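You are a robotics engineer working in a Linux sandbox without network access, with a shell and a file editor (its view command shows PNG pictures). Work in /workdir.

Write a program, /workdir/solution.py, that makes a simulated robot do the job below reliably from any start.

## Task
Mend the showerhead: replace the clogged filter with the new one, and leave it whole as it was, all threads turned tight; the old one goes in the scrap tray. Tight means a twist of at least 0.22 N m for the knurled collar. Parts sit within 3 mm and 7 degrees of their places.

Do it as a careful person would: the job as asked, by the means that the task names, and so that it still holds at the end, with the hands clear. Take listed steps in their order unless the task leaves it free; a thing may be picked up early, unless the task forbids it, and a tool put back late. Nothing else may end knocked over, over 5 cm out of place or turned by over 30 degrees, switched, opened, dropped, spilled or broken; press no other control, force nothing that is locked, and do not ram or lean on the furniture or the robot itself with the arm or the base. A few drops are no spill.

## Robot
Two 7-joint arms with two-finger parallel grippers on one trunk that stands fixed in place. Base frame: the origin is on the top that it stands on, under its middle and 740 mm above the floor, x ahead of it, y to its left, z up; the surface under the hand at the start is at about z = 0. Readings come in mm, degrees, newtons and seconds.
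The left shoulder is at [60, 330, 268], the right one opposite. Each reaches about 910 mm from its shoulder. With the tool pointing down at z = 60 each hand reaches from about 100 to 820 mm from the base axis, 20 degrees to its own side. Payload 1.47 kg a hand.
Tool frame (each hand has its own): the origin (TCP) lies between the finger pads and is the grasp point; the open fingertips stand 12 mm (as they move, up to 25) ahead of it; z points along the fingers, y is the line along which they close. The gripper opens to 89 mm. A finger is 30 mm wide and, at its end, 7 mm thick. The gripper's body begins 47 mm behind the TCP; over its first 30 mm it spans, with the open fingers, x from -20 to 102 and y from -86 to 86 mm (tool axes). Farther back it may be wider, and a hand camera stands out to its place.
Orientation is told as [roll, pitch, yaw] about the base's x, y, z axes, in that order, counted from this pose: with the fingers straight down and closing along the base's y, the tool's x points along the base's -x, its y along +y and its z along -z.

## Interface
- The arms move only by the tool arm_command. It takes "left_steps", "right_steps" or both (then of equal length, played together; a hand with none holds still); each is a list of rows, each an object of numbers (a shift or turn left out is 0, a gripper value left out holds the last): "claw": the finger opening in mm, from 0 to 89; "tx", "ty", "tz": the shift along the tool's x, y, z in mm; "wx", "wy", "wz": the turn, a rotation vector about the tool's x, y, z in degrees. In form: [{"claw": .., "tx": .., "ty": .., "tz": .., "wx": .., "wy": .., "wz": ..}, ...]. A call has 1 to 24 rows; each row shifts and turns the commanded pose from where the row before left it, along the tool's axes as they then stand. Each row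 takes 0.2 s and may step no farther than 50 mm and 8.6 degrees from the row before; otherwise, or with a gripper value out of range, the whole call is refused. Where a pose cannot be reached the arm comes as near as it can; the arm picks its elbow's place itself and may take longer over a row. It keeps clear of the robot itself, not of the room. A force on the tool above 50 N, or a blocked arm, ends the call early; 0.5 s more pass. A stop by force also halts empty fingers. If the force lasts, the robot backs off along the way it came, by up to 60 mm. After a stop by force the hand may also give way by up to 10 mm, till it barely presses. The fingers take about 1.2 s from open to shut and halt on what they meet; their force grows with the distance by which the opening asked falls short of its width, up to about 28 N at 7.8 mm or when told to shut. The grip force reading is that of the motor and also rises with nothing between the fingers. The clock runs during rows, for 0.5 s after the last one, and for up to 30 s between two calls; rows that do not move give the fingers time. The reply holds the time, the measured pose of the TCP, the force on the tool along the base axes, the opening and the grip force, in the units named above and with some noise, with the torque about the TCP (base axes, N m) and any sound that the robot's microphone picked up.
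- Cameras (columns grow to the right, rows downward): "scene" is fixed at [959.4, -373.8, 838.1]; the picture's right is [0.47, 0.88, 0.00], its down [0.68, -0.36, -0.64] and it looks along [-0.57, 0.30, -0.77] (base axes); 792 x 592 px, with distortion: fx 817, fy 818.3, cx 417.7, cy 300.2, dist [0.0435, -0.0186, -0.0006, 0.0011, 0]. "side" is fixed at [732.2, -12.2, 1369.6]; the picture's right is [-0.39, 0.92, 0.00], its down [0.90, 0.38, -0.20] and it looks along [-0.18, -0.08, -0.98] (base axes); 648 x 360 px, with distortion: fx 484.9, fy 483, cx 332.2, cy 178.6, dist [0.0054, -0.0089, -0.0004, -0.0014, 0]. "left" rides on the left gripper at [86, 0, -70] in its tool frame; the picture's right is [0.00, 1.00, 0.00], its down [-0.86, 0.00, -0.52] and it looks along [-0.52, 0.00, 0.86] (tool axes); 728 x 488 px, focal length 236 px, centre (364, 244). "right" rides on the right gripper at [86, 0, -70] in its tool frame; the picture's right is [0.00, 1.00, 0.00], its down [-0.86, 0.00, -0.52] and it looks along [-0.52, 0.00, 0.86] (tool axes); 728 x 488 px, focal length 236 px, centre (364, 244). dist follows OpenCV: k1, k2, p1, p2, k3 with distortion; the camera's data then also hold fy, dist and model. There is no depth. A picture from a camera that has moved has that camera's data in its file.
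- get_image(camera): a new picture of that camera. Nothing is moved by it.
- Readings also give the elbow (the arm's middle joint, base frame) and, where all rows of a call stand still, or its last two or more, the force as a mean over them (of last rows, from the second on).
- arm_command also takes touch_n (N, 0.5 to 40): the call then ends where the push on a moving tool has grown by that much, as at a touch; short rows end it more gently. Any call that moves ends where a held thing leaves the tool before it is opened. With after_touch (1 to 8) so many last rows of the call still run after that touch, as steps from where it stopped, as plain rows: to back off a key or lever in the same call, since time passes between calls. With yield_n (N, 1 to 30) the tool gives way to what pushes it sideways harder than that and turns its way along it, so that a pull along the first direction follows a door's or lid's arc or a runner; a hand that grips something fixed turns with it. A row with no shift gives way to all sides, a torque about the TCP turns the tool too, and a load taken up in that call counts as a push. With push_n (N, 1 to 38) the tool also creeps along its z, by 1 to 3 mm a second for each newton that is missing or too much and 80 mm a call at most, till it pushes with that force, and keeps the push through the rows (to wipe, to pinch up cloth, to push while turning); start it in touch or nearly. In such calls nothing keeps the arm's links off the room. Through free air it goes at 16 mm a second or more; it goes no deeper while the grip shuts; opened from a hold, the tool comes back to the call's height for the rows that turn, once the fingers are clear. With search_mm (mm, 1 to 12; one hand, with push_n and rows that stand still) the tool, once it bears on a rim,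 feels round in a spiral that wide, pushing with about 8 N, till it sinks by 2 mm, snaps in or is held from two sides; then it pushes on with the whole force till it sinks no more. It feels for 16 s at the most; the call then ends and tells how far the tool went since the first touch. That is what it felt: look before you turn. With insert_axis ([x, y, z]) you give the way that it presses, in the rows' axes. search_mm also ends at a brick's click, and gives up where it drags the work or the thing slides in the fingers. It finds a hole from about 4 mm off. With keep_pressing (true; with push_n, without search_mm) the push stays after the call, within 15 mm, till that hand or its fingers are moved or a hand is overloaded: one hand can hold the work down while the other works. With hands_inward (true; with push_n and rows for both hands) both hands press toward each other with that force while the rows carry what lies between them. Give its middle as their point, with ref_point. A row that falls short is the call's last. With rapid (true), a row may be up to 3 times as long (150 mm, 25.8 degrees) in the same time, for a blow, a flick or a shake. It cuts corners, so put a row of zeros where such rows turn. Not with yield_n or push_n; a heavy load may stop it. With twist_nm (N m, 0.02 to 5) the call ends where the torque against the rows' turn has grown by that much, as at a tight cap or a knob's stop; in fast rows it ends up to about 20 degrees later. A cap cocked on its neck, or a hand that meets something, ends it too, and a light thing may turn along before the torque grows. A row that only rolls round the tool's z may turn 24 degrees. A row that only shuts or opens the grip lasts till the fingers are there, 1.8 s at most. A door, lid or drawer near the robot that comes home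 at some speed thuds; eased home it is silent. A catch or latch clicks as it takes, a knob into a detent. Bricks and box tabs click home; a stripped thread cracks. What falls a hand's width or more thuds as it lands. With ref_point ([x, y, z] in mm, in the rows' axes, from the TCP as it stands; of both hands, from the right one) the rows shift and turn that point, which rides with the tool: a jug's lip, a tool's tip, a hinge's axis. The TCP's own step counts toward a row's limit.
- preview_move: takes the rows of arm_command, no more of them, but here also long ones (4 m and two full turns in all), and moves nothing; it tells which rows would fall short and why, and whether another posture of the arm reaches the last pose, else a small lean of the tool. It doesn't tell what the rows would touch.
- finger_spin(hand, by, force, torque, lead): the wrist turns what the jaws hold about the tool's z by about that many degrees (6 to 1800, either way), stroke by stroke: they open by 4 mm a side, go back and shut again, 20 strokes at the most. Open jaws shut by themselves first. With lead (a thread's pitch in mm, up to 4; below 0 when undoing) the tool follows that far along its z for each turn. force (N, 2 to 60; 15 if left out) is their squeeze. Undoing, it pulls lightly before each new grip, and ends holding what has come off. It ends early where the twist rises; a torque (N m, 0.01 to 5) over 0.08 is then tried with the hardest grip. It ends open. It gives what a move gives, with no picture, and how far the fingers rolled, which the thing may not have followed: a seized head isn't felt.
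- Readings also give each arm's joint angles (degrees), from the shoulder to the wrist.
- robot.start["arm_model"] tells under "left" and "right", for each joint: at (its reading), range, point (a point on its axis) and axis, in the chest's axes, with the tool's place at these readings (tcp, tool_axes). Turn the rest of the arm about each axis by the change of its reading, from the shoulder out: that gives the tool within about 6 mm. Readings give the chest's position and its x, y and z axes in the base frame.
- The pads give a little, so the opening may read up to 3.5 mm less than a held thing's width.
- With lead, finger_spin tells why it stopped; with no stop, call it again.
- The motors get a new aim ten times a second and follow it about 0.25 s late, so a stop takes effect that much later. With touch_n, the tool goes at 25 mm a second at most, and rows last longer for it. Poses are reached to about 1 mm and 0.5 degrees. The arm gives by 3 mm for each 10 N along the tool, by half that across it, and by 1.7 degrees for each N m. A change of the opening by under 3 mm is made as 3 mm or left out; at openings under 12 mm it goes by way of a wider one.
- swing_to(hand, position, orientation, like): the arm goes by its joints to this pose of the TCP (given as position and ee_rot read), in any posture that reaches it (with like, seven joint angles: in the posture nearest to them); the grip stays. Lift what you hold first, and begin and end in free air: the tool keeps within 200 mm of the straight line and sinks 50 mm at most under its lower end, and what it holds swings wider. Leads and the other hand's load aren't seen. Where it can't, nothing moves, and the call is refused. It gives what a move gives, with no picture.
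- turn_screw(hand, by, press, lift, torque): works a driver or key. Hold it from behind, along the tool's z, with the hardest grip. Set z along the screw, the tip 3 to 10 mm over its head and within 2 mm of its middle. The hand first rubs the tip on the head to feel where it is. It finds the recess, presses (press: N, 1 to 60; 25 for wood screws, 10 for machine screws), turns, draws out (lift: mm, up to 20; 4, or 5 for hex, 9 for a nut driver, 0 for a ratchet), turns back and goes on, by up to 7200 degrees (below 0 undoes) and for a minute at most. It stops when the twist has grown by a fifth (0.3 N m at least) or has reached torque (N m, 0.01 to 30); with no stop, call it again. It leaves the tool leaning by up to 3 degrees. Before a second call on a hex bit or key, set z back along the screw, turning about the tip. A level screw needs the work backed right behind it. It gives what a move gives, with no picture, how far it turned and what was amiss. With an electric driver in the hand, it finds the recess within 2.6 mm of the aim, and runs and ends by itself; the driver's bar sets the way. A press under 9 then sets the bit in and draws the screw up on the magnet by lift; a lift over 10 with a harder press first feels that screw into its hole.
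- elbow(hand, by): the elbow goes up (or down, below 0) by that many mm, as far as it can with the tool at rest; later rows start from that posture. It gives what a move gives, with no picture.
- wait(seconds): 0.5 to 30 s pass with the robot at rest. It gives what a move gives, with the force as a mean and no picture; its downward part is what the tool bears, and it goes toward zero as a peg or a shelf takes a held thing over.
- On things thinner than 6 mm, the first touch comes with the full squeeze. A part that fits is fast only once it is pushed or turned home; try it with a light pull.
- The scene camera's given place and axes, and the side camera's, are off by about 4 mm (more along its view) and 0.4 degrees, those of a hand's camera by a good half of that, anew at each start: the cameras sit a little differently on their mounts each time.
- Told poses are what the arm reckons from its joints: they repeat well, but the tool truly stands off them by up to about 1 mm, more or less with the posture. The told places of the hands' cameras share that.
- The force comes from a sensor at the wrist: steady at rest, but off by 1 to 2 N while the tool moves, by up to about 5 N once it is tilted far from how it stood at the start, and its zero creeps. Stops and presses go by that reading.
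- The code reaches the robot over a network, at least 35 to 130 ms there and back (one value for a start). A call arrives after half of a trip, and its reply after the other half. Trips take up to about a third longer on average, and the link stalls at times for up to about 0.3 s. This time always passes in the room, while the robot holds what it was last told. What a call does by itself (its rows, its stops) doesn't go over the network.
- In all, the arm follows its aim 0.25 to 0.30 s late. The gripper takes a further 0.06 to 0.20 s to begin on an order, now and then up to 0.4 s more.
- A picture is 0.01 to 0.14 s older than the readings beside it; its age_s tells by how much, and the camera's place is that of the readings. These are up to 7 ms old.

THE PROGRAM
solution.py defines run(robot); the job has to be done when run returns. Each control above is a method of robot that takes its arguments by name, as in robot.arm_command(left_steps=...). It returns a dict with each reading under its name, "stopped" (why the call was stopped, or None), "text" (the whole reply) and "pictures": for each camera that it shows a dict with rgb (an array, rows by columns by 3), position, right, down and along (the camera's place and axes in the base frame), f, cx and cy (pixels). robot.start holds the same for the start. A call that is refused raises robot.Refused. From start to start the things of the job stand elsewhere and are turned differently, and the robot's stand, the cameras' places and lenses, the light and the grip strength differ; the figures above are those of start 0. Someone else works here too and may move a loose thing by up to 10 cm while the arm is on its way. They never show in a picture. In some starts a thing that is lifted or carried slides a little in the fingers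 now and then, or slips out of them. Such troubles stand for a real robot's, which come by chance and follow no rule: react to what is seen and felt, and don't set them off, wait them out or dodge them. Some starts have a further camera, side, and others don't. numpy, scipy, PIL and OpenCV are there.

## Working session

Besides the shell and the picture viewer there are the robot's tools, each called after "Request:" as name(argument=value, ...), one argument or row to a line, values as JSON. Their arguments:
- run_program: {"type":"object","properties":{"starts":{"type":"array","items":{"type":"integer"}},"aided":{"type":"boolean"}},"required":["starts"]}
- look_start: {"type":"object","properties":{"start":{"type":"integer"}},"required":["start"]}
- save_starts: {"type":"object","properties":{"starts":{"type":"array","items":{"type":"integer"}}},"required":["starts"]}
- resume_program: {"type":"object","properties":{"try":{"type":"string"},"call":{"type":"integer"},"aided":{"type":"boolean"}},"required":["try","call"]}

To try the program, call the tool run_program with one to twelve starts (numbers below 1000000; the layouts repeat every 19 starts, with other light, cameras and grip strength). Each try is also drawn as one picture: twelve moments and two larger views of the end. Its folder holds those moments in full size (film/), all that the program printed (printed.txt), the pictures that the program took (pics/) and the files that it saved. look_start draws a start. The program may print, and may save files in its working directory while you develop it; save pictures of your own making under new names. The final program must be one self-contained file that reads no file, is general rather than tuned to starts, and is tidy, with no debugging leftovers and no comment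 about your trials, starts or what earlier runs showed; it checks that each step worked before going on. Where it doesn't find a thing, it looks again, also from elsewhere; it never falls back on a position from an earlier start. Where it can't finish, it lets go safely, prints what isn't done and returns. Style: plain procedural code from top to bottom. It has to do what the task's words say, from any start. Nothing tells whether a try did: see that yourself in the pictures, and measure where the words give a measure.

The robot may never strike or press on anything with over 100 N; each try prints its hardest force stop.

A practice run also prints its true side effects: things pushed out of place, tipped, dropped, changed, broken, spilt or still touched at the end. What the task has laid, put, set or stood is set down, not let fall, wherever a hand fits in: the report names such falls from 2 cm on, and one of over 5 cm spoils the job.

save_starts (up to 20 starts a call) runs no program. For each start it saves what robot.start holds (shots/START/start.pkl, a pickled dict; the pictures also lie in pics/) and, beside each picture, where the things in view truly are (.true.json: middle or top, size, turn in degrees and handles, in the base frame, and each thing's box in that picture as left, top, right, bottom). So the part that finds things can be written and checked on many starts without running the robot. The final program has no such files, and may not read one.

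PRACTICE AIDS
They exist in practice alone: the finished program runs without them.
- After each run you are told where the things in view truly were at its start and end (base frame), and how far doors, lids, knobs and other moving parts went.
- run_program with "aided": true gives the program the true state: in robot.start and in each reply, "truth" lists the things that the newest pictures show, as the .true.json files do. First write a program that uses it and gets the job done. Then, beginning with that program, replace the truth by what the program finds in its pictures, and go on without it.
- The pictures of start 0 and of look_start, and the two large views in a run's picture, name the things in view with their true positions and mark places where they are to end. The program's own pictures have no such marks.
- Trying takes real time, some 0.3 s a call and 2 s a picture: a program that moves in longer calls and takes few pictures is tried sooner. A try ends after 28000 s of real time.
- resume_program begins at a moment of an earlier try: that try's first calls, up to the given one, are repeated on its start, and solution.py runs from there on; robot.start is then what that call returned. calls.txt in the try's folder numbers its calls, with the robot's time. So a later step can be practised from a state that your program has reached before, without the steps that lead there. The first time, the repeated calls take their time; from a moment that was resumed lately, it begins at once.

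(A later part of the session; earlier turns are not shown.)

```bash
cd /workdir && cat tmp/src/10_head.py tmp/src/20_plan.py
```

```text
"""Replace the showerhead's clogged filter. Lengths are in mm, angles in degrees, forces in N.

A pose is [x, y, z, roll, pitch, yaw] of the TCP in the base frame; a pitch above zero raises the hand's camera.
"""
from itertools import product
from types import SimpleNamespace

import cv2
import numpy as np
from scipy.optimize import least_squares
from scipy.spatial.transform import Rotation

UP = np.array([0.0, 0.0, 1.0])
TOOL_DOWN = np.diag([-1.0, 1.0, -1.0])
SHOULDER = {"left": np.array([60.0, 330.0, 268.0]), "right": np.array([60.0, -330.0, 268.0])}
OTHER = {"left": "right", "right": "left"}

# Maps of the table: corner, cell size and number of cells each way.
CORNER, CELL, CELLS = np.array([-900.0, -1100.0]), 4.0, 550
MARGINS = (3, 10, 22)
BLOCKED = 1000.0

# Colours as log(red / green) and log(blue / green) under a light that shows the mat in its own colour.
COLOURS = {"mat": (-0.23, -0.19), "grey": (0.0, 0.0), "wood": (0.21, -0.32), "red": (1.0, -0.06),
           "cream": (0.05, -0.09), "orange": (0.47, -0.45), "blue": [(-0.44, 0.43), (-0.25, 0.32)],
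           "brown": [(0.14, -0.18), (0.27, -0.19), (0.42, -0.26)]}

# The parts are round, and their heights count from their middles. width: between the pads; grip: where the fingertips
# reach down to; solids: (bore, radius, from, to); rings: the edges that show, (radius, height); paint: rings of its
# colour; dots: radii of the circles of holes on its top. In the showerhead, its middle is at the height entry as it
# meets the part below it, and at the height seat when it is home; there it shows from the height bare on.
FILTER = dict(radius=18, height=60, width=35, grip=9, entry=111, seat=74, bare=9, dots=[],
              solids=[(0, 17.5, -30, 22), (0, 5, 22, 30)],
              rings=[(16.8, 22), (17.4, 14.8), (17.8, -22.4), (18, -30), (4, 29.3)])
CAPS = [(11, 22), (17.8, 19), (17.8, -27), (2, 30), (5, 26), (13, -30), (9, -30), (4, -30)]
SHAPES = {
    "collar": SimpleNamespace(
        radius=29, height=20.5, width=57, grip=-7.5, entry=121.7, seat=79, bare=-11, colour=None, dots=[], paint=[],
        solids=[(26.2, 28.9, -10.2, 10.2), (22.5, 26.2, 8, 10.2)],
        rings=[(27.4, 10.2), (22.5, 10.2), (28.6, -9.9), (26.2, -10.2)]),
    "face": SimpleNamespace(
        radius=24.5, height=30.5, width=44, grip=-3.5, entry=121.3, seat=96.2, bare=-4, colour="grey",
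        dots=[5.05, 11.07, 17.06], paint=[(8, 15.2), (14, 15.2), (22, 8), (22, -4), (22, -15.2)],
        solids=[(0, 22.1, -11, 15.2), (0, 24.7, -15.2, -11)],
        rings=[(20.6, 14.9), (24.6, -10.9), (24.7, -14.8), (19, -15.2)]),
    "disc": SimpleNamespace(
        radius=18, height=9, width=35, grip=-3.5, entry=108.5, seat=101.5, bare=-5, colour="orange",
        dots=[12.7], paint=[(9, 4.5), (16.5, 4.5), (17.8, 0), (9, -4.5), (16.5, -4.5)],
        solids=[(0, 18, -4.5, 4.5)], rings=[(18, 4.2), (5.5, 3.5), (18, -4), (5.5, -3.5)]),
    "old filter": SimpleNamespace(colour="brown", paint=CAPS + [(17.5, 6), (17.5, -12)], **FILTER),
    "new filter": SimpleNamespace(colour="blue", paint=CAPS, **FILTER),
}
STACK = ("new filter", "disc", "face", "collar")
THREAD_START, THREAD_PITCH, STROKE_OPENING, TIGHT = 85, 2, 68, 0.4
PLATE_TOP, TRAY_FLOOR, TRAY_RIM, CLUTTER_TOP = 10, 4, 28, 265
SILL_TOP, WINDOW_DEPTH = 380, 70
LEAFLET_HALF_WIDTH, LEAFLET_HALF_DEPTH, LEAFLET_TOP, LEAFLET_SLOPE = 210, 96, 265, 1.73

job = SimpleNamespace()


class Trouble(Exception):
    """A step did not work, and may be tried again."""


class GiveUp(Exception):
    """The job cannot be finished."""


def unit(v):
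    return v / np.maximum(np.linalg.norm(v, axis=-1, keepdims=True), 1e-9)


def dot(a, b):
    return (a * b).sum(-1)


def heading(degrees):
    a = np.radians(degrees)
    return np.stack([np.cos(a), np.sin(a), 0 * a], -1)


def bearing(v):
    return np.degrees(np.arctan2(v[..., 1], v[..., 0]))


def wrapped(degrees):
    return (degrees + 180) % 360 - 180


def angle_between(a, b):
    return np.degrees(np.arccos(np.clip(dot(a, b), -1, 1)))


def turn(yaw):
    return Rotation.from_euler("z", yaw, degrees=True).as_matrix()


def tool_axes(pose):
    return Rotation.from_euler("xyz", np.asarray(pose)[..., 3:], degrees=True).as_matrix() @ TOOL_DOWN


def poses_at(points, pitch, yaw):
    return np.stack(np.broadcast_arrays(*np.atleast_2d(points).T, 0.0, pitch, yaw), -1)


def raised(pose, by):
    return pose + np.multiply.outer(by, [0, 0, 1, 0, 0, 0])


def ring(radius, z=0.0, count=16):
    return radius * heading(np.arange(count) * 360 / count) + z * UP


def spread(centre, reach, step, axes=np.eye(3)[:2]):
    """A square of points around a centre."""
    span = np.arange(-reach, reach + 0.1, step)
    return centre + np.stack(np.meshgrid(span, span), -1).reshape(-1, 2) @ axes


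def frame_of(axis, toward):
    """Axes whose z is the given axis and whose x points as nearly as it can toward a direction."""
    y = unit(np.cross(axis, toward + np.array([1e-4, 2e-4, 0])))
    return np.stack([np.cross(y, axis), y, axis], -1)


def body_points(name, axis, margin=0):
    """Points on the rims of a part, from its middle."""
    rims = [ring(radius + margin, z) for _, radius, *ends in SHAPES[name].solids for z in ends]
    return np.vstack(rims) @ frame_of(axis, UP).T


def support(name, axis):
    """How far a part reaches below its middle."""
    return -body_points(name, axis)[:, 2].min()


# ---------------------------------------------------------------- the robot's shape and the room around it

def fingertip(width):
    """How far the fingertips stand ahead of the TCP at this opening."""
    return np.sqrt(55 ** 2 - (width / 2 - 9) ** 2) - 30


def lowest_finger(pose, width):
    """The height of the fingers' lowest corner."""
    pitch = np.radians(pose[..., 4])
    return pose[..., 2] - fingertip(width) * np.cos(pitch) - 15 * abs(np.sin(pitch))


def clear_height(pose):
    """The height from which on a hand or its load passes over the parts near this pose."""
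    return np.where(np.linalg.norm(pose[..., :2] - job.head[:2], axis=-1) < 105, 128.0, 75.0)


def hand_boxes(width):
    """The hand as boxes (low corner, high corner) in the tool's axes: four for the fingers, two for their links."""
    half, end = width / 2, fingertip(width)
    boxes = []
    for x, inner, outer, back, front in ((15, half, half + 8, end - 18, end), (15, half, half + 14, end - 45, end - 18),
                                         (18, half * 0.8, max(58, half + 42), -90, end - 45)):
        boxes += [((-x, side * inner, back), (x, side * outer, front)) for side in (1, -1)]
    return boxes + [((-36, -58, -150), (36, 58, -55)), ((30, -16, -110), (104, 16, -58)),
                    ((-60, -22, -125), (-25, 22, -75)), ((-42, -42, -200), (42, 42, -150))]


def box_points(low, high, step=20):
    counts = [int(np.ceil(abs(b - a) / step)) + 1 for a, b in zip(low, high)]
    index = np.indices(counts).reshape(3, -1).T
    last = np.array(counts) - 1
    outside = ((index == 0) | (index == last)).any(1)
    return np.array(low) + index[outside] / last * (np.array(high) - low)


def ball_gaps(balls, others):
    """The distances between each of some balls (x, y, z, radius) and each of some others."""
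    gaps = np.linalg.norm(balls[..., None, :3] - others[:, :3], axis=-1)
    return gaps - balls[..., None, 3] - others[:, 3]


def arm_model(hand, poses):
    """For poses reached with the elbow up: the arm's balls, and its leeway to the joints' limits and the columns.

    The first ball is the elbow, the first five cover the upper arm, the next five the forearm, the rest the hand.
    """
    axes = tool_axes(poses)
    x, y, z = np.moveaxis(axes, -1, 0)
    centre = poses[:, :3] - 247 * z - SHOULDER[hand]
    wrist = centre
    for _ in range(5):
        out = unit(wrist * [1, 1, 0])
        across = np.cross(UP, out)
        span = np.linalg.norm(wrist, axis=1)
        fit = np.clip(span, 100, 648)
        upper = np.arctan2(dot(wrist, out), wrist[:, 2]) - np.arccos((fit ** 2 - 34716) / (595.4 * fit))
        fore = upper + np.arccos((fit ** 2 - 211967) / 209104) + np.radians(12.75)
        forearm = np.sin(fore)[:, None] * out + np.cos(fore)[:, None] * UP
        hinge = np.cross(forearm, z)
        bend = np.degrees(np.arctan2(dot(hinge, across), dot(forearm, z)))
        hinge = unit(hinge + 0.05 * across)
        offset = unit(np.cross(z, hinge))
        wrist = centre - 76 * offset
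    elbow, side = 297.7 * (np.sin(upper)[:, None] * out + np.cos(upper)[:, None] * UP), np.sign(SHOULDER[hand][1])
    outer, hinge = side * across, side * hinge
    balls = [(elbow, 58), (elbow + 85 * outer, 52), (0.65 * elbow, 60), (0.3 * elbow - 75 * outer, 52),
             (-75 * outer, 58), (wrist - 270 * forearm + 40 * outer, 68), (wrist - 190 * forearm, 55),
             (wrist - 100 * forearm + 45 * hinge, 52), (wrist + 55 * hinge, 55), (wrist - 25 * hinge, 55),
             (centre, 55), (centre + 80 * z, 52), (centre + 155 * z, 72), (centre + 220 * z, 62),
             (centre + 175 * z + 45 * y, 45), (centre + 175 * z - 45 * y, 45), (centre + 172 * z + 85 * x, 30)]
    balls = np.stack([np.c_[p + SHOULDER[hand], np.full(len(p), r)] for p, r in balls], 1)
    columns = [[*shoulder[:2], height, 62] for shoulder in SHOULDER.values() for height in (30, 80, 130, 180, 230)]
    columns = np.array(columns + [[*SHOULDER[OTHER[hand]][:2], 250, 105]])
    leeway = [(640 - span) / 2, (span - 140) / 2, (166 - angle_between(x, offset)) / 3, 2 * (bend - 4),
              165 - np.abs(bearing(out)), 120 - np.degrees(upper), (60 + np.degrees(upper)) / 3, dot(wrist, out) - 100,
              ball_gaps(balls[:, 10:], columns).min((1, 2)) / 2]
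    return balls, np.min(leeway, axis=0)


def cell_of(points):
    return np.clip(np.rint((np.asarray(points)[..., :2] - CORNER) / CELL).astype(np.int32), 0, CELLS - 1)


def map_at(grid, points):
    cell = cell_of(points)
    return grid[cell[..., 0], cell[..., 1]]


def cell_centres():
    return (CORNER + CELL * np.indices((CELLS, CELLS)).transpose(1, 2, 0)).astype(np.float32)


def grown(grid, by):
    size = 2 * int(np.ceil(by / CELL)) + 1
    return cv2.dilate(grid, cv2.getStructuringElement(cv2.MORPH_ELLIPSE, (size, size)))


def in_axes_of(place, points):
    """Coordinates of points along and across a thing that stands at place = (x, y, yaw)."""
    local = (points[..., :2] - place[:2]) @ turn(place[2])[:2, :2]
    return local[..., 0], local[..., 1]


def stand_heights():
    """Heights of the robot's own mast and columns."""
    x, y = cell_centres().transpose(2, 0, 1)
    heights = 70.0 * (np.hypot(x, y) < 47)
    heights[(x > -108) & (x < 70) & (abs(y) < 29)] = 116
    pole = (x < 22) & (x > -260) & (abs(y) < 23)
    heights[pole] = np.maximum(heights, 116 + (22 - x) / 0.26)[pole]
    for shoulder in SHOULDER.values():
        away = np.hypot(x - shoulder[0], y - shoulder[1])
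        heights[(x > -45) & (x < 60) & (abs(y - shoulder[1]) < 30)] = 75
        heights[away < 65] = np.maximum(heights, 12)[away < 65]
        heights[away < 50] = 200
    return heights.astype(np.float32)


def set_room(heights):
    """Keeps the heights of what stands fixed, grown by each margin."""
    job.room = {m: grown(np.where(heights > 0, heights + m, 0).astype(np.float32), m) for m in MARGINS + (55,)}


def height_map(margin, skip):
    """The room's heights with the showerhead, the tray and the loose parts put in, but for those in skip."""
    posts = []
    if job.head is not None and "head" not in skip:
        filled = any(part.where == "head" for part in job.parts.values())
        posts = [(job.head, 32, 112 if filled else 82)] + [(job.head, 65, PLATE_TOP)] * (margin > MARGINS[0])
    for name, part in job.parts.items():
        if part.where in ("table", "tray") and name not in skip:
            posts += [(centre, radius, top) for centre, radius, top in outline_posts(name, part)]
    heights = job.room[margin].copy()
    for centre, radius, top in posts:
        (i, j), n = cell_of(centre), int((radius + margin) / CELL) + 1
        patch = np.s_[max(i - n, 0):i + n + 1, max(j - n, 0):j + n + 1]
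        inside = np.linalg.norm(job.cells[patch] - centre[:2], axis=-1) < radius + margin
        heights[patch] = np.maximum(heights[patch], inside * (top + margin))
    if job.tray is not None:
        (i, j), n = cell_of(job.tray), int((85 + margin) / CELL)
        patch = np.s_[max(i - n, 0):i + n + 1, max(j - n, 0):j + n + 1]
        u, v = in_axes_of(job.tray, job.cells[patch])
        rim = abs(np.maximum(abs(u) - 63, abs(v) - 48)) < 2 + margin
        heights[patch] = np.maximum(heights[patch], rim * (TRAY_RIM + margin))
    return heights


def outline_posts(name, part):
    """Upright cylinders (middle, radius, top) that cover a part however it lies."""
    shape = SHAPES[name]
    upright = abs(part.axis[2])
    lying = np.sqrt(max(0, 1 - upright ** 2))
    top = part.centre[2] + upright * shape.height / 2 + lying * shape.radius
    reach = lying * max(shape.height / 2 - shape.radius / 2, 0) * unit(part.axis * [1, 1, 0])
    return [(part.centre + side * reach, shape.radius + 3 * lying, top) for side in (1, -1)]


def pose_costs(hand, poses, width, skip=(), load=None):
    """0 for poses with plenty of room, more for tight ones, BLOCKED for any that hit something or are out of reach."""
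    poses = np.atleast_2d(poses)
    balls, leeway = arm_model(hand, poses)
    costs = np.where(leeway < 0, BLOCKED, np.clip(16 - leeway, 0, None) / 4)
    links = balls[:, [0, 1, *range(5, 11)]]
    headroom = links[..., 2] - np.maximum(map_at(job.room[55], links), 75)
    costs += np.clip(110 - headroom[:, :3].min(1), 0, None) / 4 + BLOCKED * (headroom < 0).any(1)
    inside = map_at(job.inside, balls[:, 8:]).min(1)
    costs += 3 * (inside < 30) + BLOCKED * (inside < -120)
    if job.wall is not None:
        over_sill = balls[..., 2] - balls[..., 3] > SILL_TOP
        gap = (job.wall[3] - balls[..., :3] @ job.wall[:3] - balls[..., 3] + WINDOW_DEPTH * over_sill).min(1)
        costs += np.clip(45 - gap, 0, None) / 4 + BLOCKED * (gap < 0)
    live = np.flatnonzero(costs < BLOCKED)
    boxes = [box_points(*box) for box in hand_boxes(width)] + ([load] if load is not None else [])
    fingers = sum(len(points) for points in boxes[:4])
    points = poses[live, None, :3] + np.vstack(boxes) @ tool_axes(poses[live]).transpose(0, 2, 1)
    cell, z = cell_of(points), points[..., 2]
    costs[live] += BLOCKED * ((z[:, :fingers] < -2).any(1) | (z[:, fingers:] < 5).any(1))
    for margin, cost in zip(MARGINS, (BLOCKED, 4, 1)):
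        heights = height_map(margin, skip)[cell[..., 0], cell[..., 1]]
        costs[live] += cost * ((heights > 0) & (z < heights)).any(1)
    return np.minimum(costs, BLOCKED)


def arm_gaps(hand, poses, other_poses):
    """The least distance between this arm at any of the poses and the other arm, for each of its poses."""
    mine = arm_model(hand, np.atleast_2d(poses))[0].reshape(-1, 4)
    return np.array([ball_gaps(balls, mine).min() for balls in arm_model(OTHER[hand], np.atleast_2d(other_poses))[0]])


def between(corners, step, degrees):
    """Poses along straight lines through the corners, the first one left out."""
    poses = []
    for a, b in zip(corners, corners[1:]):
        count = int(np.ceil(max(np.linalg.norm((b - a)[:3]) / step, np.linalg.norm((b - a)[3:]) / degrees, 1)))
        poses += [a + (b - a) * (i + 1) / count for i in range(count)]
    return np.array(poses)


def plan_routes(hand, goal, width, load=None, mind_other=False):
    """Clear ways from where the hand is to the goal, as lists of corner poses, the best first."""
    start, found = job.aim[hand], []
    turns = [t for t in wrapped(goal[5] - start[5]) + np.array([-360, 0, 360]) if abs(t) < 420]
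    for scatter in (0, 120, 260, 400):
        for turning, lift, shape in product(turns, (0, 30, 70, 130, 200, 300), range(4)):
            end, top = np.r_[goal[:5], start[5] + turning], max(start[2], goal[2]) + lift
            a, b = raised(start, top - start[2]), raised(end, top - end[2])
            via = (a + b) / 2
            if scatter:
                via += job.dice.uniform(-1, 1, 6) * [scatter, scatter, 0, 0, 0, (abs(turning) + scatter / 3) / 2]
                via[3:5] *= job.dice.integers(2)
            route = [start, *([a, via, b], [a, via], [via, b], [via])[shape], end]
            poses = between(route, 15, 8)
            if (arm_model(hand, poses[len(poses) // 6:])[1] < 0).any():
                continue
            costs = pose_costs(hand, poses, width, load=load)
            leaving = np.argmax(costs < BLOCKED)
            if leaving > 6 or (costs[leaving:] >= BLOCKED).any():
                continue
            if mind_other and arm_gaps(OTHER[hand], job.aim[OTHER[hand]], poses[3:]).min(initial=99) < 10:
                continue
            found.append((len(costs) + 2 * costs[leaving:].sum() + 20 * leaving, costs[leaving:].max(), route))
        found.sort(key=lambda item: item[0])
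        if found and (found[0][1] < 4 or scatter):
            break
    return [route for _, _, route in found]
```

```bash
cd /workdir && cat tmp/src/40_move.py tmp/src/50_find.py
```

```text
# ---------------------------------------------------------------- moving the arms

def tool_pose(hand):
    """The measured pose, with its yaw counted on from the one last asked for."""
    pose = np.array([*job.reading[hand + "_position"], *job.reading[hand + "_ee_rot"]], float)
    if hand in job.aim:
        pose[5] = job.aim[hand][5] + wrapped(pose[5] - job.aim[hand][5])
    return pose


def part_pose(name):
    """A part's middle and axis in the base frame, also while it is held."""
    part = job.parts[name]
    if part.where != "hand":
        return part.centre, part.axis
    pose = tool_pose(part.hand)
    return pose[:3] + tool_axes(pose) @ part.centre, tool_axes(pose) @ part.axis


def held_by(hand):
    return next((name for name, part in job.parts.items() if part.where == "hand" and part.hand == hand), None)


def leave(name, where):
    """Notes that a part is no longer in the hand."""
    part = job.parts[name]
    part.centre, part.axis = part_pose(name)
    part.where, part.misses, part.searches, part.fell = where, [], 0, where == "lost"


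def lose(name, why):
    """Gives a part up for lost, so that it is looked for anew, and raises Trouble."""
    part = job.parts[name]
    part.where, part.misses = "lost", part.misses + [part.centre]
    raise Trouble(f"the {name} {why}")


def call(control, **arguments):
    try:
        reply = getattr(job.robot, control)(**arguments)
    except job.robot.Refused as refusal:
        raise Trouble(f"the robot refused a call: {refusal}")
    if control != "preview_move":
        job.reading.update((key, value) for key, value in reply.items() if key.startswith(("left_", "right_")))
    return reply


def rows_along(poses):
    """Rows from pose to pose. Shifts count in tenths of a millimetre, so each row makes up for the one before it."""
    rows, place = [], poses[0][:3]
    for a, b in zip(poses, poses[1:]):
        axes = tool_axes(a)
        shift = np.round((b[:3] - place) @ axes, 1)
        place = place + axes @ shift
        step = [*shift, *Rotation.from_matrix(axes.T @ tool_axes(b)).as_rotvec(degrees=True)]
        rows.append(dict(zip(("tx", "ty", "tz", "wx", "wy", "wz"), map(float, step))))
    return rows


def check_hold(hand):
    """Raises Trouble if the part that the hand held has left it; low down, the jaws may have shut on another one."""
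    name, pose = held_by(hand), tool_pose(hand)
    if name and job.reading[hand + "_width"] < job.parts[name].width - 6:
        call("wait", seconds=2)
        width = job.parts[name].width = job.reading[hand + "_width"]
        if width < 4 or lowest_finger(pose, width) < clear_height(pose) - 12:
            leave(name, "lost")
            set_jaws(hand, opening_for(name))
            lose(name, "slipped out of the fingers")


def move(hand, *corners, claw=None, step=40, **options):
    """Sets the jaws, then goes in straight lines through the corners. True if a touch or twist, as asked, ended it."""
    corners = np.array([job.aim[hand], *corners], float)
    corners[:, 5] = np.unwrap(corners[:, 5], period=360)
    poses = np.vstack([corners[0], between(corners, step, 8.2)])
    for first in range(0, len(poses) - 1, 23):
        path = poses[first:first + 24]
        rows = ([{"claw": float(claw)}] if claw and not first else []) + rows_along(path)
        reply = call("arm_command", **{hand + "_steps": rows}, **options)
        stopped, short = reply["stopped"] or "", any("out of reach" in key for key in reply)
        job.aim[hand] = path[-1]
        if "row's line" in stopped:
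            line = np.vstack([path[0], between(path, 0.2, 0.2)])
            job.aim[hand] = line[np.argmin(np.linalg.norm(line - tool_pose(hand), axis=1))]
        elif stopped or short:
            job.aim[hand] = tool_pose(hand)
        check_hold(hand)
        if "was asked" in stopped or "amount asked" in stopped:
            return True
        if stopped or short:
            raise Trouble(f"the {hand} arm was held up: {stopped or 'out of reach'}")
    return False


def set_jaws(hand, opening):
    call("arm_command", **{hand + "_steps": [{"claw": float(opening)}]})
    return job.reading[hand + "_width"]


def raise_elbow(hand):
    """Puts the elbow up, where the routes take it to be, if it has strayed."""
    if np.linalg.norm(job.reading[hand + "_elbow"] - arm_model(hand, job.aim[hand][None])[0][0, 0, :3]) > 70:
        call("elbow", hand=hand, by=200)
        job.aim[hand] = tool_pose(hand)
        check_hold(hand)


def objection(hand, route):
    """What the robot has against a route, if anything."""
    dense = np.vstack([route[0], between(route, 10, 4)])
    some = dense[np.unique(np.linspace(0, len(dense) - 1, 25).round().astype(int))]
    text = call("preview_move", **{hand + "_steps": rows_along(some)})["text"]
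    return "" if "every row is in reach" in text else text


def follow(hand, route):
    """Takes a route through free air, with a short halt at each corner."""
    corners = [route[0]] + [b for a, b in zip(route, route[1:]) if abs(b - a).max() > 0.01]
    step = 25 if held_by(hand) else 40
    move(hand, *between(np.repeat(corners, 2, axis=0), step - 0.1, 8)[len(corners) > 1:], step=step)
    job.aim[hand] = job.aim[hand] + 0.4 * (tool_pose(hand) - job.aim[hand])


def lookouts(hand, target):
    """Poses high over the table with the hand's camera toward a point, and what speaks against each."""
    places = spread(SHOULDER[hand] * [1, 1, 0], 650, 50)
    places = places[map_at(job.inside, places) > -40]
    poses = np.vstack([poses_at(places + z * UP, 0, bearing(target - places)) for z in (340, 420)])
    costs = pose_costs(hand, poses, 89) + np.linalg.norm(poses[:, :3] - job.aim[hand][:3], axis=1) / 150
    costs += np.clip(360 - np.linalg.norm((poses[:, :3] - SHOULDER[hand])[:, :2], axis=1), 0, None) / 25
    costs += np.clip(60 - np.sign(SHOULDER[hand][1]) * poses[:, 1], 0, None) / 25
    return poses[costs < BLOCKED], costs[costs < BLOCKED]


def make_way(hand, path):
    """Takes the idle hand away from a path of the other one, if there is a way."""
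    raise_elbow(hand)
    poses, costs = lookouts(hand, job.head if job.head is not None else path[-1][:3])
    gaps = arm_gaps(OTHER[hand], path, poses)
    costs = costs + np.clip(200 - gaps, 0, None) / 20 + BLOCKED * (gaps < 30)
    for _ in range(6):
        if costs.min(initial=BLOCKED) < BLOCKED:
            pose = poses[costs.argmin()]
            for route in plan_routes(hand, pose, job.reading[hand + "_width"], mind_other=True)[:2]:
                if not objection(hand, route):
                    return follow(hand, route)
            costs += 20 * (np.linalg.norm((poses - pose)[:, :2], axis=1) < 120)


def travel(hand, goal, then=None):
    """Takes the hand to a pose in free air by a clear route; the other arm makes way, also for the pose after it."""
    raise_elbow(hand)
    name, load, then = held_by(hand), None, goal if then is None else then
    if name:
        load = job.parts[name].centre + body_points(name, job.parts[name].axis)
    for route in plan_routes(hand, goal, job.reading[hand + "_width"], load)[:4]:
        onward = route + [np.r_[then[:5], route[-1][5]]]
        path, against = between(onward, 50, 25), objection(hand, onward)
        if "other arm" in against or arm_gaps(hand, path, job.aim[OTHER[hand]])[0] < 20:
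            make_way(OTHER[hand], path)
            against = objection(hand, onward)
        if not against:
            follow(hand, route)
            return raise_elbow(hand)
    job.unreached[hand].append(then)
    raise Trouble(f"the {hand} hand finds no way to {goal.round()}")


def look_toward(hand, target):
    """Takes the hand to a high place from which its camera sees a point well; it stays put if there is none."""
    poses, costs = lookouts(hand, target)
    costs += abs(np.linalg.norm((poses[:, :3] - target)[:, :2], axis=1) - 180) / 40
    costs += np.clip(60 - arm_gaps(OTHER[hand], job.aim[OTHER[hand]], poses), 0, None) / 10
    for i in np.argsort(costs)[:3]:
        try:
            return travel(hand, poses[i])
        except Trouble:
            continue


def rise(hand):
    """Takes the hand straight up until it and what it holds are clear of the parts."""
    pose = job.aim[hand]
    lowest = lowest_finger(pose, job.reading[hand + "_width"])
    if held_by(hand):
        centre, axis = part_pose(held_by(hand))
        lowest = min(lowest, centre[2] - support(held_by(hand), axis))
    if lowest < clear_height(pose):
        move(hand, raised(pose, clear_height(pose) - lowest), step=15)


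# ---------------------------------------------------------------- finding things

def look_around(subject=None):
    views = [look(camera, subject) for camera in job.cameras]
    map_table(views)
    return views


def somewhere(near, reach):
    """A point of the table, picked by chance."""
    places = spread(near * [1, 1, 0], reach, reach / 5)
    return places[np.argmax((map_at(job.inside, places) > 60) + job.dice.random(len(places)))]


def survey(start):
    """Finds the showerhead, the tray and the leaflet, from as many places as it takes."""
    first = [make_view(camera, picture) for camera, picture in start["pictures"].items()]
    map_table(first)
    job.head, job.leaflet = find_head(first), find_leaflet(first)
    map_obstacles()
    for attempt in range(6):
        for hand, shoulder in SHOULDER.items():
            look_toward(hand, somewhere(shoulder * [6, 0.5, 0], 350) if attempt else shoulder * [2, 0.3, 0])
        views = first + look_around()
        job.head, job.tray, job.leaflet = find_head(views), find_tray(views), find_leaflet(views)
        map_obstacles()
        if job.head is not None and job.tray is not None:
            for name in ("collar", "face", "disc", "old filter"):
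                job.parts[name].centre = seat_of(name)
            return
    raise GiveUp(f"the {'showerhead' if job.head is None else 'scrap tray'} was not found")


def seat_of(name):
    return job.head + (job.collar_height if name == "collar" else SHAPES[name].seat) * UP


def floor_at(point):
    """What a part at this point would lie on: (its name, its height)."""
    along, across = in_axes_of(job.tray, point)
    if abs(along) < 63 and abs(across) < 48:
        return "tray", TRAY_FLOOR
    return "table", PLATE_TOP * (np.linalg.norm((point - job.head)[:2]) < 58)


def tilted(tilts, count):
    return [np.cos(np.radians(t)) * UP + np.sin(np.radians(t)) * h for t in tilts for h in ring(1, 0, count)]


def resting_poses(name, point, reach, step, axes=None):
    """Guesses (centres, axis) for a part on the floor near a point: standing, upside down or lying."""
    axes = axes or [UP] + [-UP] * (name != "disc") + tilted([96 if name == "face" else 90], 16)
    floor = point * [1, 1, 0] + floor_at(point)[1] * UP
    return [(spread(floor + support(name, axis) * UP, reach, step), axis) for axis in axes]


def poses_on_head(name):
    """Guesses for a part on the showerhead: at its seat, and otherwise too high, leaning, across it or upside down."""
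    seat = seat_of(name)
    places = np.vstack([spread(seat + z * UP, 9, 3) for z in np.arange(0, 135 - SHAPES[name].seat, 4)])
    crooked = [(places, axis) for axis in [UP] + tilted([15, 30], 8)]
    if "filter" in name:
        across = np.vstack([spread(job.head + z * UP, 18, 3) for z in (94, 98, 102)])
        crooked += [(across, axis) for axis in tilted([50, 70, 90, 115], 14)]
        crooked += [(spread(seat - z * UP, 3, 1), -UP) for z in (0, 8)]
    return [(spread(seat, 3, 0.75), UP)], crooked


def poses_on_table(name, reach):
    """Guesses for a part within reach of its place: at rest, and otherwise leaning, if anything is there to lean on."""
    centre, leaning = job.parts[name].centre, []
    if map_at(height_map(22, (name,)), spread(centre, 16, 16)).any():
        leaning = resting_poses(name, centre, reach, 3, tilted([18, 40, 62] + [118, 160] * (name != "disc"), 12))
    return resting_poses(name, centre, reach, 2), leaning


def sight(name, hand, reach, least=0.3):
    """Measures a part in a close picture, as at rest or else as lying crooked; it is lost if it scores below least.

    A small reach only refines its pose.
    """
    part, view = job.parts[name], close_look(hand, name)
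    view.wary, on_head = least > 0.3, part.where == "head"
    wide = on_head or reach > 8
    if on_head:
        guesses, crooked = poses_on_head(name)
    elif wide:
        guesses, crooked = poses_on_table(name, reach)
    else:
        guesses = [(spread(part.centre, reach, 1), way * part.axis) for way in (1, -1)]
    score, centre, axis = best_fit(view, name, guesses, (3, 3, 0.4, 1, 1, 6), near=None if wide else part.centre)
    if wide and score < (0.8 if on_head else 0.65):
        other = best_fit(view, name, crooked + guesses, (4, 4, 4, 8, 8, 8), rough=score < 0.45 and "filter" in name)
        if other[0] > max(score + (0.1 if on_head else 0.17), 0.6 if on_head and "filter" in name else 0.4):
            score, centre, axis = other
    if score < least:
        if wide:
            lose(name, "is not where it was expected")
        return
    part.centre, part.axis = centre, -axis if name == "disc" and axis[2] < 0 else axis
    if not on_head:
        part.where = floor_at(centre)[0]


def likely_places(view, name, near, count):
    """The places of the table where this picture shows most of a part's colour, those near a point first."""
    shape = SHAPES[name]
    cue = cv2.GaussianBlur(top_view([view], shape.colour, 0.6 * shape.height, (250, 0), 950)[1], (0, 0), 10 / CELL)
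    cue *= (job.inside > 0) & (stand_heights() < 60)
    if near is not None:
        cue /= 1 + (np.linalg.norm(job.cells - near[:2], axis=-1) / 350) ** 2
    peaks = (cue >= grown(cue, 28)) & (cue > 0.03)
    return [np.r_[place, 0] for place in job.cells[peaks][np.argsort(-cue[peaks])[:count]]]


def spot_part(name, views, near):
    """The place where the pictures together show a part best: (score, centre, axis).

    From afar it does not show which end of a standing part is up, so it is taken to be the right way up.
    """
    part, found = job.parts[name], [(0, None, None)]
    for view in views:
        for place in likely_places(view, name, near, 5):
            guesses = resting_poses(name, place, 21, 3)
            scores = [part_scores(view, name, centres, axis, 6) for centres, axis in guesses]
            best = np.argmax([s.max() for s in scores])
            centre, axis = guesses[best][0][scores[best].argmax()], guesses[best][1]
            if scores[best].max() > 0.2:
                axis = UP if axis[2] < -0.9 else axis
                misses = sum(np.linalg.norm(centre - miss) < 20 for miss in part.misses)
                each = [part_scores(other, name, spread(centre, 12, 2), axis).max() for other in views
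                        if in_sight(other, spread(centre, 10, 10))[1].mean() > 0.7]
                found.append((sum(each) / (len(each) + 0.5) * 0.7 ** misses, centre, axis))
    return max(found, key=lambda item: item[0])


def inspect(name, least):
    """Whether a part shows, to a hand that goes close above it, at the place where it is taken to be."""
    part, yaws, options = job.parts[name], np.arange(0, 360, 20), []
    for hand in [job.hand] if part.where == "head" else SHOULDER:
        for ahead, up in ((0, 25), (0, 80), (60, 50)):
            poses = poses_at(part.centre + ahead * heading(yaws), 0, yaws)
            poses[:, 2] = clear_height(poses) + up
            costs = pose_costs(hand, poses, 76) + (ahead + up) / 10 + 2 * (hand != job.hand)
            costs += abs(wrapped(yaws - job.aim[hand][5] - 100 * (part.searches - 1))) / 60
            if part.where != "head" and clear_height(part.centre) > 100:
                costs += abs(wrapped(yaws - bearing(job.head - part.centre))) / 30
            options.append((costs.min(), hand, poses[costs.argmin()]))
    _, hand, pose = min(options, key=lambda option: option[0])
    misses = part.misses + [part.centre]
    try:
        set_jaws(hand, 76)
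        travel(hand, pose)
        sight(name, hand, 24, least)
    except Trouble:
        part.where, part.misses = "lost", misses
    return part.where != "lost"


def uncover(name):
    """Puts elsewhere a loose part that lies near where a lost one was missed: it may hide it, or be in the way."""
    misses = np.array(job.parts[name].misses)[:, :2]
    for other, part in job.parts.items():
        if part.where == "table" and np.linalg.norm(misses - part.centre[:2], axis=1).min() < 80:
            job.spoiled.append(part.centre)
            pick(other, "table")
            return bring(other, "table")


def search(name):
    """Looks for a lost part, on the showerhead and on the table, from new places each time, until it shows."""
    part = job.parts[name]
    near = part.misses[0] if part.misses else None
    while part.searches < 12:
        attempt, part.searches = part.searches, part.searches + 1
        if attempt % 4 < 2 and part.misses and np.linalg.norm((near - job.head)[:2]) < 150:
            part.where, part.centre, part.axis = "head", seat_of(name), UP
            if inspect(name, 0.6 if name == "collar" and attempt % 4 == 0 else 0.42):
                return
        if attempt % 3 == 2 and part.misses:
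            uncover(name)
        for hand in SHOULDER if attempt else ():
            look_toward(hand, somewhere(job.head if near is None else near, 60 * attempt))
        score, centre, axis = spot_part(name, look_around(name), near)
        if score > (0.3 if attempt < 3 else 0.22):
            part.where, part.centre, part.axis = floor_at(centre)[0], centre, axis
            if not part.misses or inspect(name, 0.45 if attempt < 6 else 0.35):
                return map_obstacles()
    raise GiveUp(f"the {name} was not found")


def check_grip(name, view):
    """Measures how a part sits in the fingers, where it may have slid or turned. False if it does not show there."""
    part = job.parts[name]
    centre, axis, across = view.tcp + view.tool @ part.centre, view.tool @ part.axis, view.tool[:, 1]
    ray = unit(centre - view.eye)
    places = np.vstack([spread(centre - drop * UP, 1, 0.5, view.tool.T[:2]) for drop in np.arange(-2, 12, 0.7)])
    sunk = best_fit(view, name, [(places, axis)], (1, 2, 3, 0.1, 0.1, 0.1), view.tool, centre)
    places = centre + np.outer(np.arange(-16, 16.1, 0.8), np.cross(ray, across))
    places = np.vstack([places + depth * ray for depth in range(-15, 16, 3)])
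    axes = Rotation.from_rotvec(np.outer(np.arange(-48, 49, 4), across), degrees=True).apply(axis)
    turned = best_fit(view, name, [(places, a) for a in axes], (3, 2, 3, 0.1, 5, 0.1), view.tool, centre)
    score, centre, axis = turned if turned[0] > sunk[0] + 0.04 else sunk
    if score > 0.35:
        part.centre, part.axis = (centre - view.tcp) @ view.tool, squared_up(name, axis @ view.tool)
    return score > 0.35


def calibrate():
    """Measures the showerhead's axis from several sides, and with it where the working hand's camera truly sits."""
    hand, terms, measured, views = job.hand, [], [], []
    set_jaws(hand, 76)
    for z, yaw in [(160, job.view_yaws[0])] + [(120, yaw) for yaw in np.linspace(*job.view_yaws, 4)]:
        pose = poses_at(job.head + z * UP, 0, yaw)[0]
        if not views:
            travel(hand, pose)
        elif move(hand, raised(pose, job.aim[hand][2] - z), pose, step=10, touch_n=8):
            raise Trouble("the fingers met something at the showerhead")
        views.append(close_look(hand, "face"))
        guesses = [(spread(seat_of("face"), 18, 1.5), UP)]
        score, centre, _ = best_fit(views[-1], "face", guesses, (4, 4, 4, 0.1, 0.1, 0.1))
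        if score < 0.35:
            raise Trouble("the spray face does not show from close by")
        terms.append(np.c_[np.eye(3)[:, :2], -views[-1].tool])
        measured.append(centre - SHAPES["face"].seat * UP)
        job.head = centre * [1, 1, 0]
    x, y, *error = np.linalg.lstsq(np.vstack(terms[1:]), np.concatenate(measured[1:]), rcond=None)[0]
    job.head, job.mount[hand] = np.array([x, y, 0]), (job.mount[hand][0] + error, job.mount[hand][1])
    for name, part in job.parts.items():
        if part.where == "head":
            part.centre = seat_of(name)
    rise(hand)
    map_table(views)
    map_obstacles()
```

```bash
cd /workdir && cat tmp/src/60_carry.py
```

```text
# ---------------------------------------------------------------- picking up and putting down

def grip_width(name):
    """A part's width between the pads: across its axis, or along it if it is taken by its ends."""
    return SHAPES[name].height if job.parts[name].by_ends else SHAPES[name].width


def opening_for(name):
    return grip_width(name) + 19


def squared_up(name, axis):
    """A part's axis, in the tool's axes, as the shut jaws set it."""
    return unit(axis * ([0, 1, 0] if job.parts[name].by_ends else [1, 0, 1]))


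def way_down_costs(hand, poses, name, where, width=None):
    """What speaks against going straight down to each pose with the jaws open for a part."""
    width = width or opening_for(name)
    above = raised(poses, np.maximum(clear_height(poses) - lowest_finger(poses, width), 75))
    costs = np.maximum(pose_costs(hand, poses, width, (name, where)), pose_costs(hand, above, width))
    for pose in job.unreached[hand]:
        alike = np.exp(-(wrapped(poses[:, 5] - pose[5]) / 60) ** 2 - ((poses[:, 4] - pose[4]) / 15) ** 2)
        costs += (np.linalg.norm((poses - pose)[:, :2], axis=1) < 60) * (5 + 15 * alike)
    whim = job.doubt * (1 + np.cos(np.radians(poses[:, 5] + 7 * poses[:, 4] + 97 * job.doubt)))
    return costs + abs(poses[:, 4]) / 6 + whim


def grasp_poses(name, pitches, yaws):
    """Poses in which the jaws take a part; one that leans or lies decides the yaw."""
    part, width = job.parts[name], grip_width(name)
    if abs(part.axis[2]) < 0.97:
        yaws = yaws + wrapped(2 * (bearing(part.axis) + 90 * part.by_ends - yaws)) / 2
    poses = poses_at(part.centre, pitches, yaws)
    standing = abs(part.axis[2]) > 0.7
    corner = -15 * np.clip(poses[:, 4] / 45, -1, 1) * standing
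    anchor = np.c_[corner, 0 * corner, 0 * corner + fingertip(width) - (0 if standing else 9)]
    poses[:, :3] -= (tool_axes(poses) @ anchor[..., None])[..., 0]
    lowest, floor = lowest_finger(poses, width), part.centre[2] - support(name, part.axis)
    poses[:, 2] += np.maximum(part.centre[2] + SHAPES[name].grip if standing else lowest, floor + 1) - lowest
    return poses


def setting_poses(name, centre, axis, floors, pitch, yaws):
    """Poses in which a part, held at (centre, axis) in the tool's axes, just reaches points of a floor."""
    poses = poses_at(np.repeat(floors, len(yaws), axis=0), pitch, np.tile(yaws, len(floors)))
    axes = tool_axes(poses)
    poses[:, :3] += support(name, axes[0] @ axis) * UP - axes @ centre
    return poses


def upright_pitch(axis):
    """The pitch at which a part whose axis lies so in the tool's axes stands upright."""
    return np.degrees(np.arctan2(axis[0], -axis[2]))


def room_at(places, name):
    """How much free mat there is for a part around each place."""
    taken = (height_map(3, (name,)) > 0) | (job.inside < 40) | (grown(job.mat.astype(np.uint8), 8) == 0)
    return CELL * map_at(cv2.distanceTransform(1 - taken.astype(np.uint8), cv2.DIST_L2, 5), places)


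def free_spots(name, next_hand):
    """Free places on the mat near the showerhead that a hand reaches well, and what speaks against each."""
    places = spread(job.head, 360, 24)
    room = room_at(places, name)
    away = np.linalg.norm(places - job.head, axis=1)
    reach = np.linalg.norm((places - SHOULDER[next_hand])[:, :2], axis=1)
    costs = away / 50 + np.clip(75 - room, 0, None) / 6 + np.clip(abs(reach - 460) - 180, 0, None) / 5
    costs[(room < 45) | (away < 115)] = BLOCKED
    for spoiled in job.spoiled:
        costs[np.linalg.norm((places - spoiled)[:, :2], axis=1) < 70] = BLOCKED
    best = np.argsort(costs)[:30]
    return places[best], costs[best]


def choose_setting(name, hand, centre, axis, goal, yaw):
    """Where and how best to put down a held part: at its goal or, to take it anew, on the table. (cost, where, pose)"""
    upright, yaws = upright_pitch(axis), yaw + np.arange(-180, 180, 20)
    options = []
    if goal == "head" and hand == job.hand and abs(upright) < 32:
        options.append((0, "head", upright, [seat_of(name) - SHAPES[name].height / 2 * UP], [0]))
    if goal == "tray":
        floors = job.tray * [1, 1, 0] + TRAY_FLOOR * UP + np.outer([0, -20, 20], heading(job.tray[2]))
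        options += [(min(abs(pitch - upright) / 3, 12), "tray", pitch, floors, [0, 3, 3])
                    for pitch in (upright, 0, -20, -40, 20, 40) if -50 < pitch < 68]
    for tilt, regrasps in ((0, 0), (90, 1), (-90, 1), (180, 2)):
        if -50 < wrapped(upright + tilt) < 68:
            options.append((60 * (regrasps + (goal != "table")), "table", wrapped(upright + tilt), None, None))
    if job.parts[name].by_ends:
        upright, options = 0, [(0, "table", 0, None, None)]
    best = (BLOCKED, None, None)
    for penalty, where, pitch, floors, floor_costs in sorted(options, key=lambda option: option[0]):
        if penalty >= best[0]:
            break
        if where == "table":
            floors, floor_costs = free_spots(name, OTHER[hand] if goal == "tray" else job.hand)
        poses = setting_poses(name, centre, axis, floors, pitch, yaws)
        poses[:, 2] += np.maximum(floors[0][2] + 0.5 - lowest_finger(poses, grip_width(name)), 0)
        costs = way_down_costs(hand, poses, name, where)
        costs += penalty + np.repeat(floor_costs, len(yaws)) + abs(poses[:, 5] - yaw) / 40
        tilt, middles = wrapped(pitch - upright), np.repeat(floors, len(yaws), axis=0) + 40 * UP
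        if where == "table" and 45 < abs(tilt) < 135:
            again = [poses_at(middles, lean, poses[:, 5] + 180 * (lean * tilt < 0)) for lean in (45, -35)]
            costs += np.minimum(*(way_down_costs(hand, grasps, name, where) for grasps in again)).clip(0, 100)
        if costs.min() < best[0]:
            best = costs.min(), where, poses[costs.argmin()]
    return best


def choose_grasp(name, goal, hands):
    """The grasp from which a part best gets on toward its goal: (cost, hand, pose)."""
    part, options = job.parts[name], []
    for hand in hands:
        for pitch in (0, 15, -15, 30, -30, 45, -40, 55):
            poses = grasp_poses(name, pitch, part.yaw + np.arange(-180, 180, 15))
            costs = way_down_costs(hand, poses, name, part.where) + 2 * (hand != job.hand)
            edge_on = abs(tool_axes(poses) @ unit(job.mount[hand][0] - 15 * UP) @ part.axis) < 0.4
            costs += abs(wrapped(poses[:, 5] - part.yaw)) / 40 + 12 * edge_on * ("filter" not in name)
            sides = np.sign(np.round(heading(poses[:, 5]) @ part.axis / 0.4))
            for side in np.unique(sides):
                i = np.argmin(costs + BLOCKED * (sides != side))
                options.append((costs[i], hand, poses[i]))
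    best = (BLOCKED, None, None)
    for cost, hand, pose in sorted(options, key=lambda option: option[0]):
        if cost >= best[0]:
            break
        axes = tool_axes(pose)
        cost += choose_setting(name, hand, (part.centre - pose[:3]) @ axes, part.axis @ axes, goal, pose[5])[0]
        if cost < best[0]:
            best = cost, hand, pose
    return best


def confirm(name, hand, reach):
    """Measures a part anew, and raises Trouble if it lies too differently for the grasp that was chosen.

    After some tries it no longer minds which end is which: that shows for sure once the part stands.
    """
    part = job.parts[name]
    centre, axis = part.centre, part.axis
    sight(name, hand, reach)
    turned = angle_between(part.axis, axis)
    if np.linalg.norm(part.centre - centre) > 15 or turned > 25 and (turned < 155 or job.doubt < 1):
        raise Trouble(f"the {name} lies otherwise than was thought")


def loose_grips(name, opening):
    """Poses of any yaw and pitch in which jaws of this opening just go around a part and get some hold of it."""
    part, points = job.parts[name], body_points(name, job.parts[name].axis)
    yaws, pitches, along = job.dice.uniform((0, -55, -1), (360, 75, 1), (2000, 3)).T
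    along *= np.maximum((heading(yaws) @ points.T).max(1) - 10, 0)
    poses = poses_at(part.centre + along[:, None] * heading(yaws), pitches, yaws)
    corner = np.c_[-15 * np.clip(pitches / 45, -1, 1), 0 * yaws, 0 * yaws + fingertip(opening)]
    poses[:, :3] -= (tool_axes(poses) @ corner[..., None])[..., 0]
    poses[:, 2] += part.centre[2] + max(-7, points[:, 2].min() + 1) - lowest_finger(poses, opening)
    return poses[abs(opening - 16 - np.ptp(heading(yaws + 90) @ points.T, axis=1)) < 7]


def choose_slide(name):
    """How best to slide a part toward more room: (hand, opening, first pose, last pose), or None."""
    part, options = job.parts[name], [(BLOCKED / 2, None)]
    ways = np.vstack([ring(30), ring(60), ring(100)])[:, None] * np.linspace(0, 1, 4)[:, None]
    room = room_at(part.centre + ways, name)
    gains = np.minimum(room[:, -1], 90) - room[0, 0]
    useful = (gains > 5) & (room.min(1) >= min(room[0, 0], SHAPES[name].radius))
    for hand, opening in product(SHOULDER, (48, 60, 72, 84)):
        poses = loose_grips(name, opening)
        if len(poses) and useful.any():
            poses = poses[np.argsort(way_down_costs(hand, poses, name, part.where, opening))[:12]]
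            paths = poses[:, None, None] + np.pad(ways[useful], ((0, 0), (0, 0), (0, 3)))
            costs = way_down_costs(hand, paths.reshape(-1, 6), name, part.where, opening).reshape(paths.shape[:-1])
            costs = costs.max(-1) - gains[useful] / 3
            path = paths[np.unravel_index(costs.argmin(), costs.shape)]
            options.append((costs.min(), (hand, opening, path[0], path[-1])))
    return min(options, key=lambda option: option[0])[1]


def pull_out(name):
    """Slides a part that cannot be taken where it lies out into the open. False if that does not work."""
    part, shape, slide = job.parts[name], SHAPES[name], choose_slide(name)
    if slide is None:
        return False
    hand, opening, pose, end = slide
    set_jaws(hand, opening)
    travel(hand, raised(pose, max(clear_height(pose) - lowest_finger(pose, opening), 40)), pose)
    if move(hand, pose, step=5, touch_n=5):
        move(hand, raised(job.aim[hand], 1))
    gripped = set_jaws(hand, 0) > min(shape.width, shape.height) - 6
    if gripped:
        move(hand, raised(job.aim[hand], 3), raised(end, 3), end, step=5, touch_n=10)
        part.centre = part.centre + (job.aim[hand] - pose)[:3]
    set_jaws(hand, opening)
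    rise(hand)
    return gripped and inspect(name, 0.4)


def pick(name, goal):
    """Takes a part: looks at it from above, goes down around it, looks again, shuts the jaws and lifts it.

    A part that lies where the hand has no room across it is taken by its ends, only to be laid somewhere else.
    """
    part = job.parts[name]
    part.by_ends = False
    _, hand, pose = choose_grasp(name, goal, [job.hand] if part.where == "head" else SHOULDER)
    if hand is None and abs(part.axis[2]) < 0.4:
        part.by_ends = True
        _, hand, pose = choose_grasp(name, goal, SHOULDER)
    opening = opening_for(name)
    if hand is None:
        map_table([look(camera) for camera in job.cameras])
        map_obstacles()
        if part.misses and part.where != "head" and pull_out(name):
            raise Trouble(f"the {name} lay too cramped to be taken")
        lose(name, "cannot be taken where it seems to be")
    set_jaws(hand, opening)
    travel(hand, raised(pose, max(clear_height(pose) - lowest_finger(pose, opening), 40)), pose)
    confirm(name, hand, 24)
    for _ in range(3):
        pose = grasp_poses(name, pose[4], pose[5:])[0]
        if job.aim[hand][2] > pose[2] + 20:
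            move(hand, raised(pose, job.aim[hand][2] - pose[2]))
        if move(hand, pose, step=5, touch_n=5):
            if job.aim[hand][2] > pose[2] + 3:
                raise Trouble(f"the fingers met something on the way to the {name}")
            move(hand, raised(job.aim[hand], 1))
        if part.where != "head":
            confirm(name, hand, 8)
        if np.linalg.norm((grasp_poses(name, pose[4], pose[5:])[0] - tool_pose(hand))[:2]) < 2.5:
            break
    else:
        raise Trouble(f"the {name} does not stay between the jaws")
    pose = tool_pose(hand)
    centre, axis = (part.centre - pose[:3]) @ tool_axes(pose), part.axis @ tool_axes(pose)
    width = set_jaws(hand, 0)
    if not -4 < width - grip_width(name) < 7:
        set_jaws(hand, opening)
        lose(name, "was not between the jaws")
    part.where, part.hand, part.width, part.yaw = "hand", hand, width, pose[5]
    part.centre, part.axis = centre * [1, 0, 1], squared_up(name, axis)
    rise(hand)


def let_go(name, where):
    """Opens the jaws, looks whether the part has stayed, and takes the hand up."""
    part = job.parts[name]
    leave(name, where)
    part.yaw = job.aim[part.hand][5]
    set_jaws(part.hand, opening_for(name))
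    sight(name, part.hand, 24)
    rise(part.hand)


def hover(name, pose, offsets=((0, 0),)):
    """Takes a held part to a clear height over a pose, at the first of some offsets (ahead, up) that has room."""
    part = job.parts[name]
    bottom = pose[2] + (tool_axes(pose) @ part.centre)[2] - support(name, tool_axes(pose) @ part.axis)
    above = raised(pose, clear_height(pose) - min(bottom, lowest_finger(pose, part.width)))
    poses = np.array([above + np.r_[ahead * heading(pose[5]) + up * UP, 0, 0, 0] for ahead, up in offsets])
    travel(part.hand, poses[np.argmin(pose_costs(part.hand, poses, part.width) + 3 * np.arange(len(poses)))], pose)


def set_down(name, where, pose):
    """Lowers a held part onto the table or into the tray until it touches, if the place is as it was thought to be."""
    part = job.parts[name]
    hand, centre, axis = part.hand, part.centre, part.axis
    floor = (pose[:3] + tool_axes(pose) @ centre) * [1, 1, 0] + (where == "tray") * TRAY_FLOOR * UP
    hover(name, pose)
    view = close_look(hand, name)
    check_grip(name, view)
    if where == "tray":
        tray = find_tray([view] + [look(camera) for camera in job.cameras if camera not in SHOULDER], job.tray, 144)
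        if tray is not None and np.linalg.norm((tray - job.tray)[:2]) > 12:
            job.tray = tray
            raise Trouble("the scrap tray has been moved")
    else:
        hide_things(view, None)
        pixels, seen = in_sight(view, spread(floor, 32, 4))
        if ((sample(colour_map(view, "mat"), pixels) < 0.15) & seen).mean() > 0.15:
            job.spoiled.append(floor)
            raise Trouble("something lies on the place")
    if np.linalg.norm(part.centre - centre) > 4 or angle_between(part.axis, axis) > 5:
        raise Trouble(f"the {name} has slid in the fingers")
    move(hand, raised(pose, 25), step=20)
    move(hand, raised(pose, -10), step=2.5, touch_n=4)
    if job.aim[hand][2] > pose[2] + 12:
        job.spoiled.append(floor)
        raise Trouble(f"the {name} met something on the way down")
    let_go(name, where)


def insert(name, pose):
    """Lowers a held part into the showerhead, centred on the part below it, until it is felt to be on its seat."""
    part, hand, shape = job.parts[name], job.hand, SHAPES[name]
    below, seat = (None, *STACK)[STACK.index(name)], seat_of(name)[2]
    for shift in np.outer([0, 0, 2, -2], heading(pose[5])):
        hover(name, pose, ((45, 0), (25, 30), (0, 70)))
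        if not check_grip(name, close_look(hand, name)):
            break
        if abs(upright_pitch(part.axis) - pose[4]) > 8:
            raise Trouble(f"the {name} has turned in the fingers")
        if below:
            sight(below, hand, 0)
            if not has_arrived(below, "head"):
                raise Trouble(f"the {below} does not sit in its place")
        mouth = job.parts[below].centre if below else job.head
        floors = [place * [1, 1, 0] + shift + (z - shape.height / 2) * UP
                  for place, z in ((mouth, shape.entry + 5), (job.head, seat - 4))]
        above, home = setting_poses(name, part.centre, part.axis, floors, upright_pitch(part.axis), pose[5:])
        move(hand, raised(above, max(job.aim[hand][2] - above[2], 0)), above, step=10)
        move(hand, raised(above, -12), home, step=2, touch_n=5)
        if part_pose(name)[0][2] < seat + 2.5:
            return let_go(name, "head")
        rise(hand)
    bring(name, "table")
    raise Trouble(f"the {name} did not go in")


def has_arrived(name, goal):
    """Whether a part is at its goal. One that has fallen into the tray is still to be set down there properly."""
    part = job.parts[name]
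    if part.where == goal == "head":
        return np.linalg.norm(part.centre - seat_of(name)) < 3.5 and angle_between(part.axis, UP) < 7
    return part.where == goal and not (goal == "tray" and part.fell)


def bring(name, goal):
    """Gets a part to the "table", the "tray" or the "head", by way of the table if it must be taken anew."""
    part = job.parts[name]
    for other in set(map(held_by, SHOULDER)) - {None, name}:
        bring(other, "table")
    for _ in range(5):
        if part.where == "lost":
            search(name)
        if has_arrived(name, goal):
            return
        if name == "collar" and part.where == "head" and part.centre[2] < THREAD_START + 9:
            unscrew()
        elif part.where != "hand":
            pick(name, goal)
        _, where, pose = choose_setting(name, part.hand, part.centre, part.axis, goal, part.yaw)
        if where is None:
            raise Trouble(f"there is no room to put down the {name}")
        if where == "head":
            insert(name, pose)
        else:
            set_down(name, where, pose)
    raise Trouble(f"the {name} does not get to the {goal}")
```

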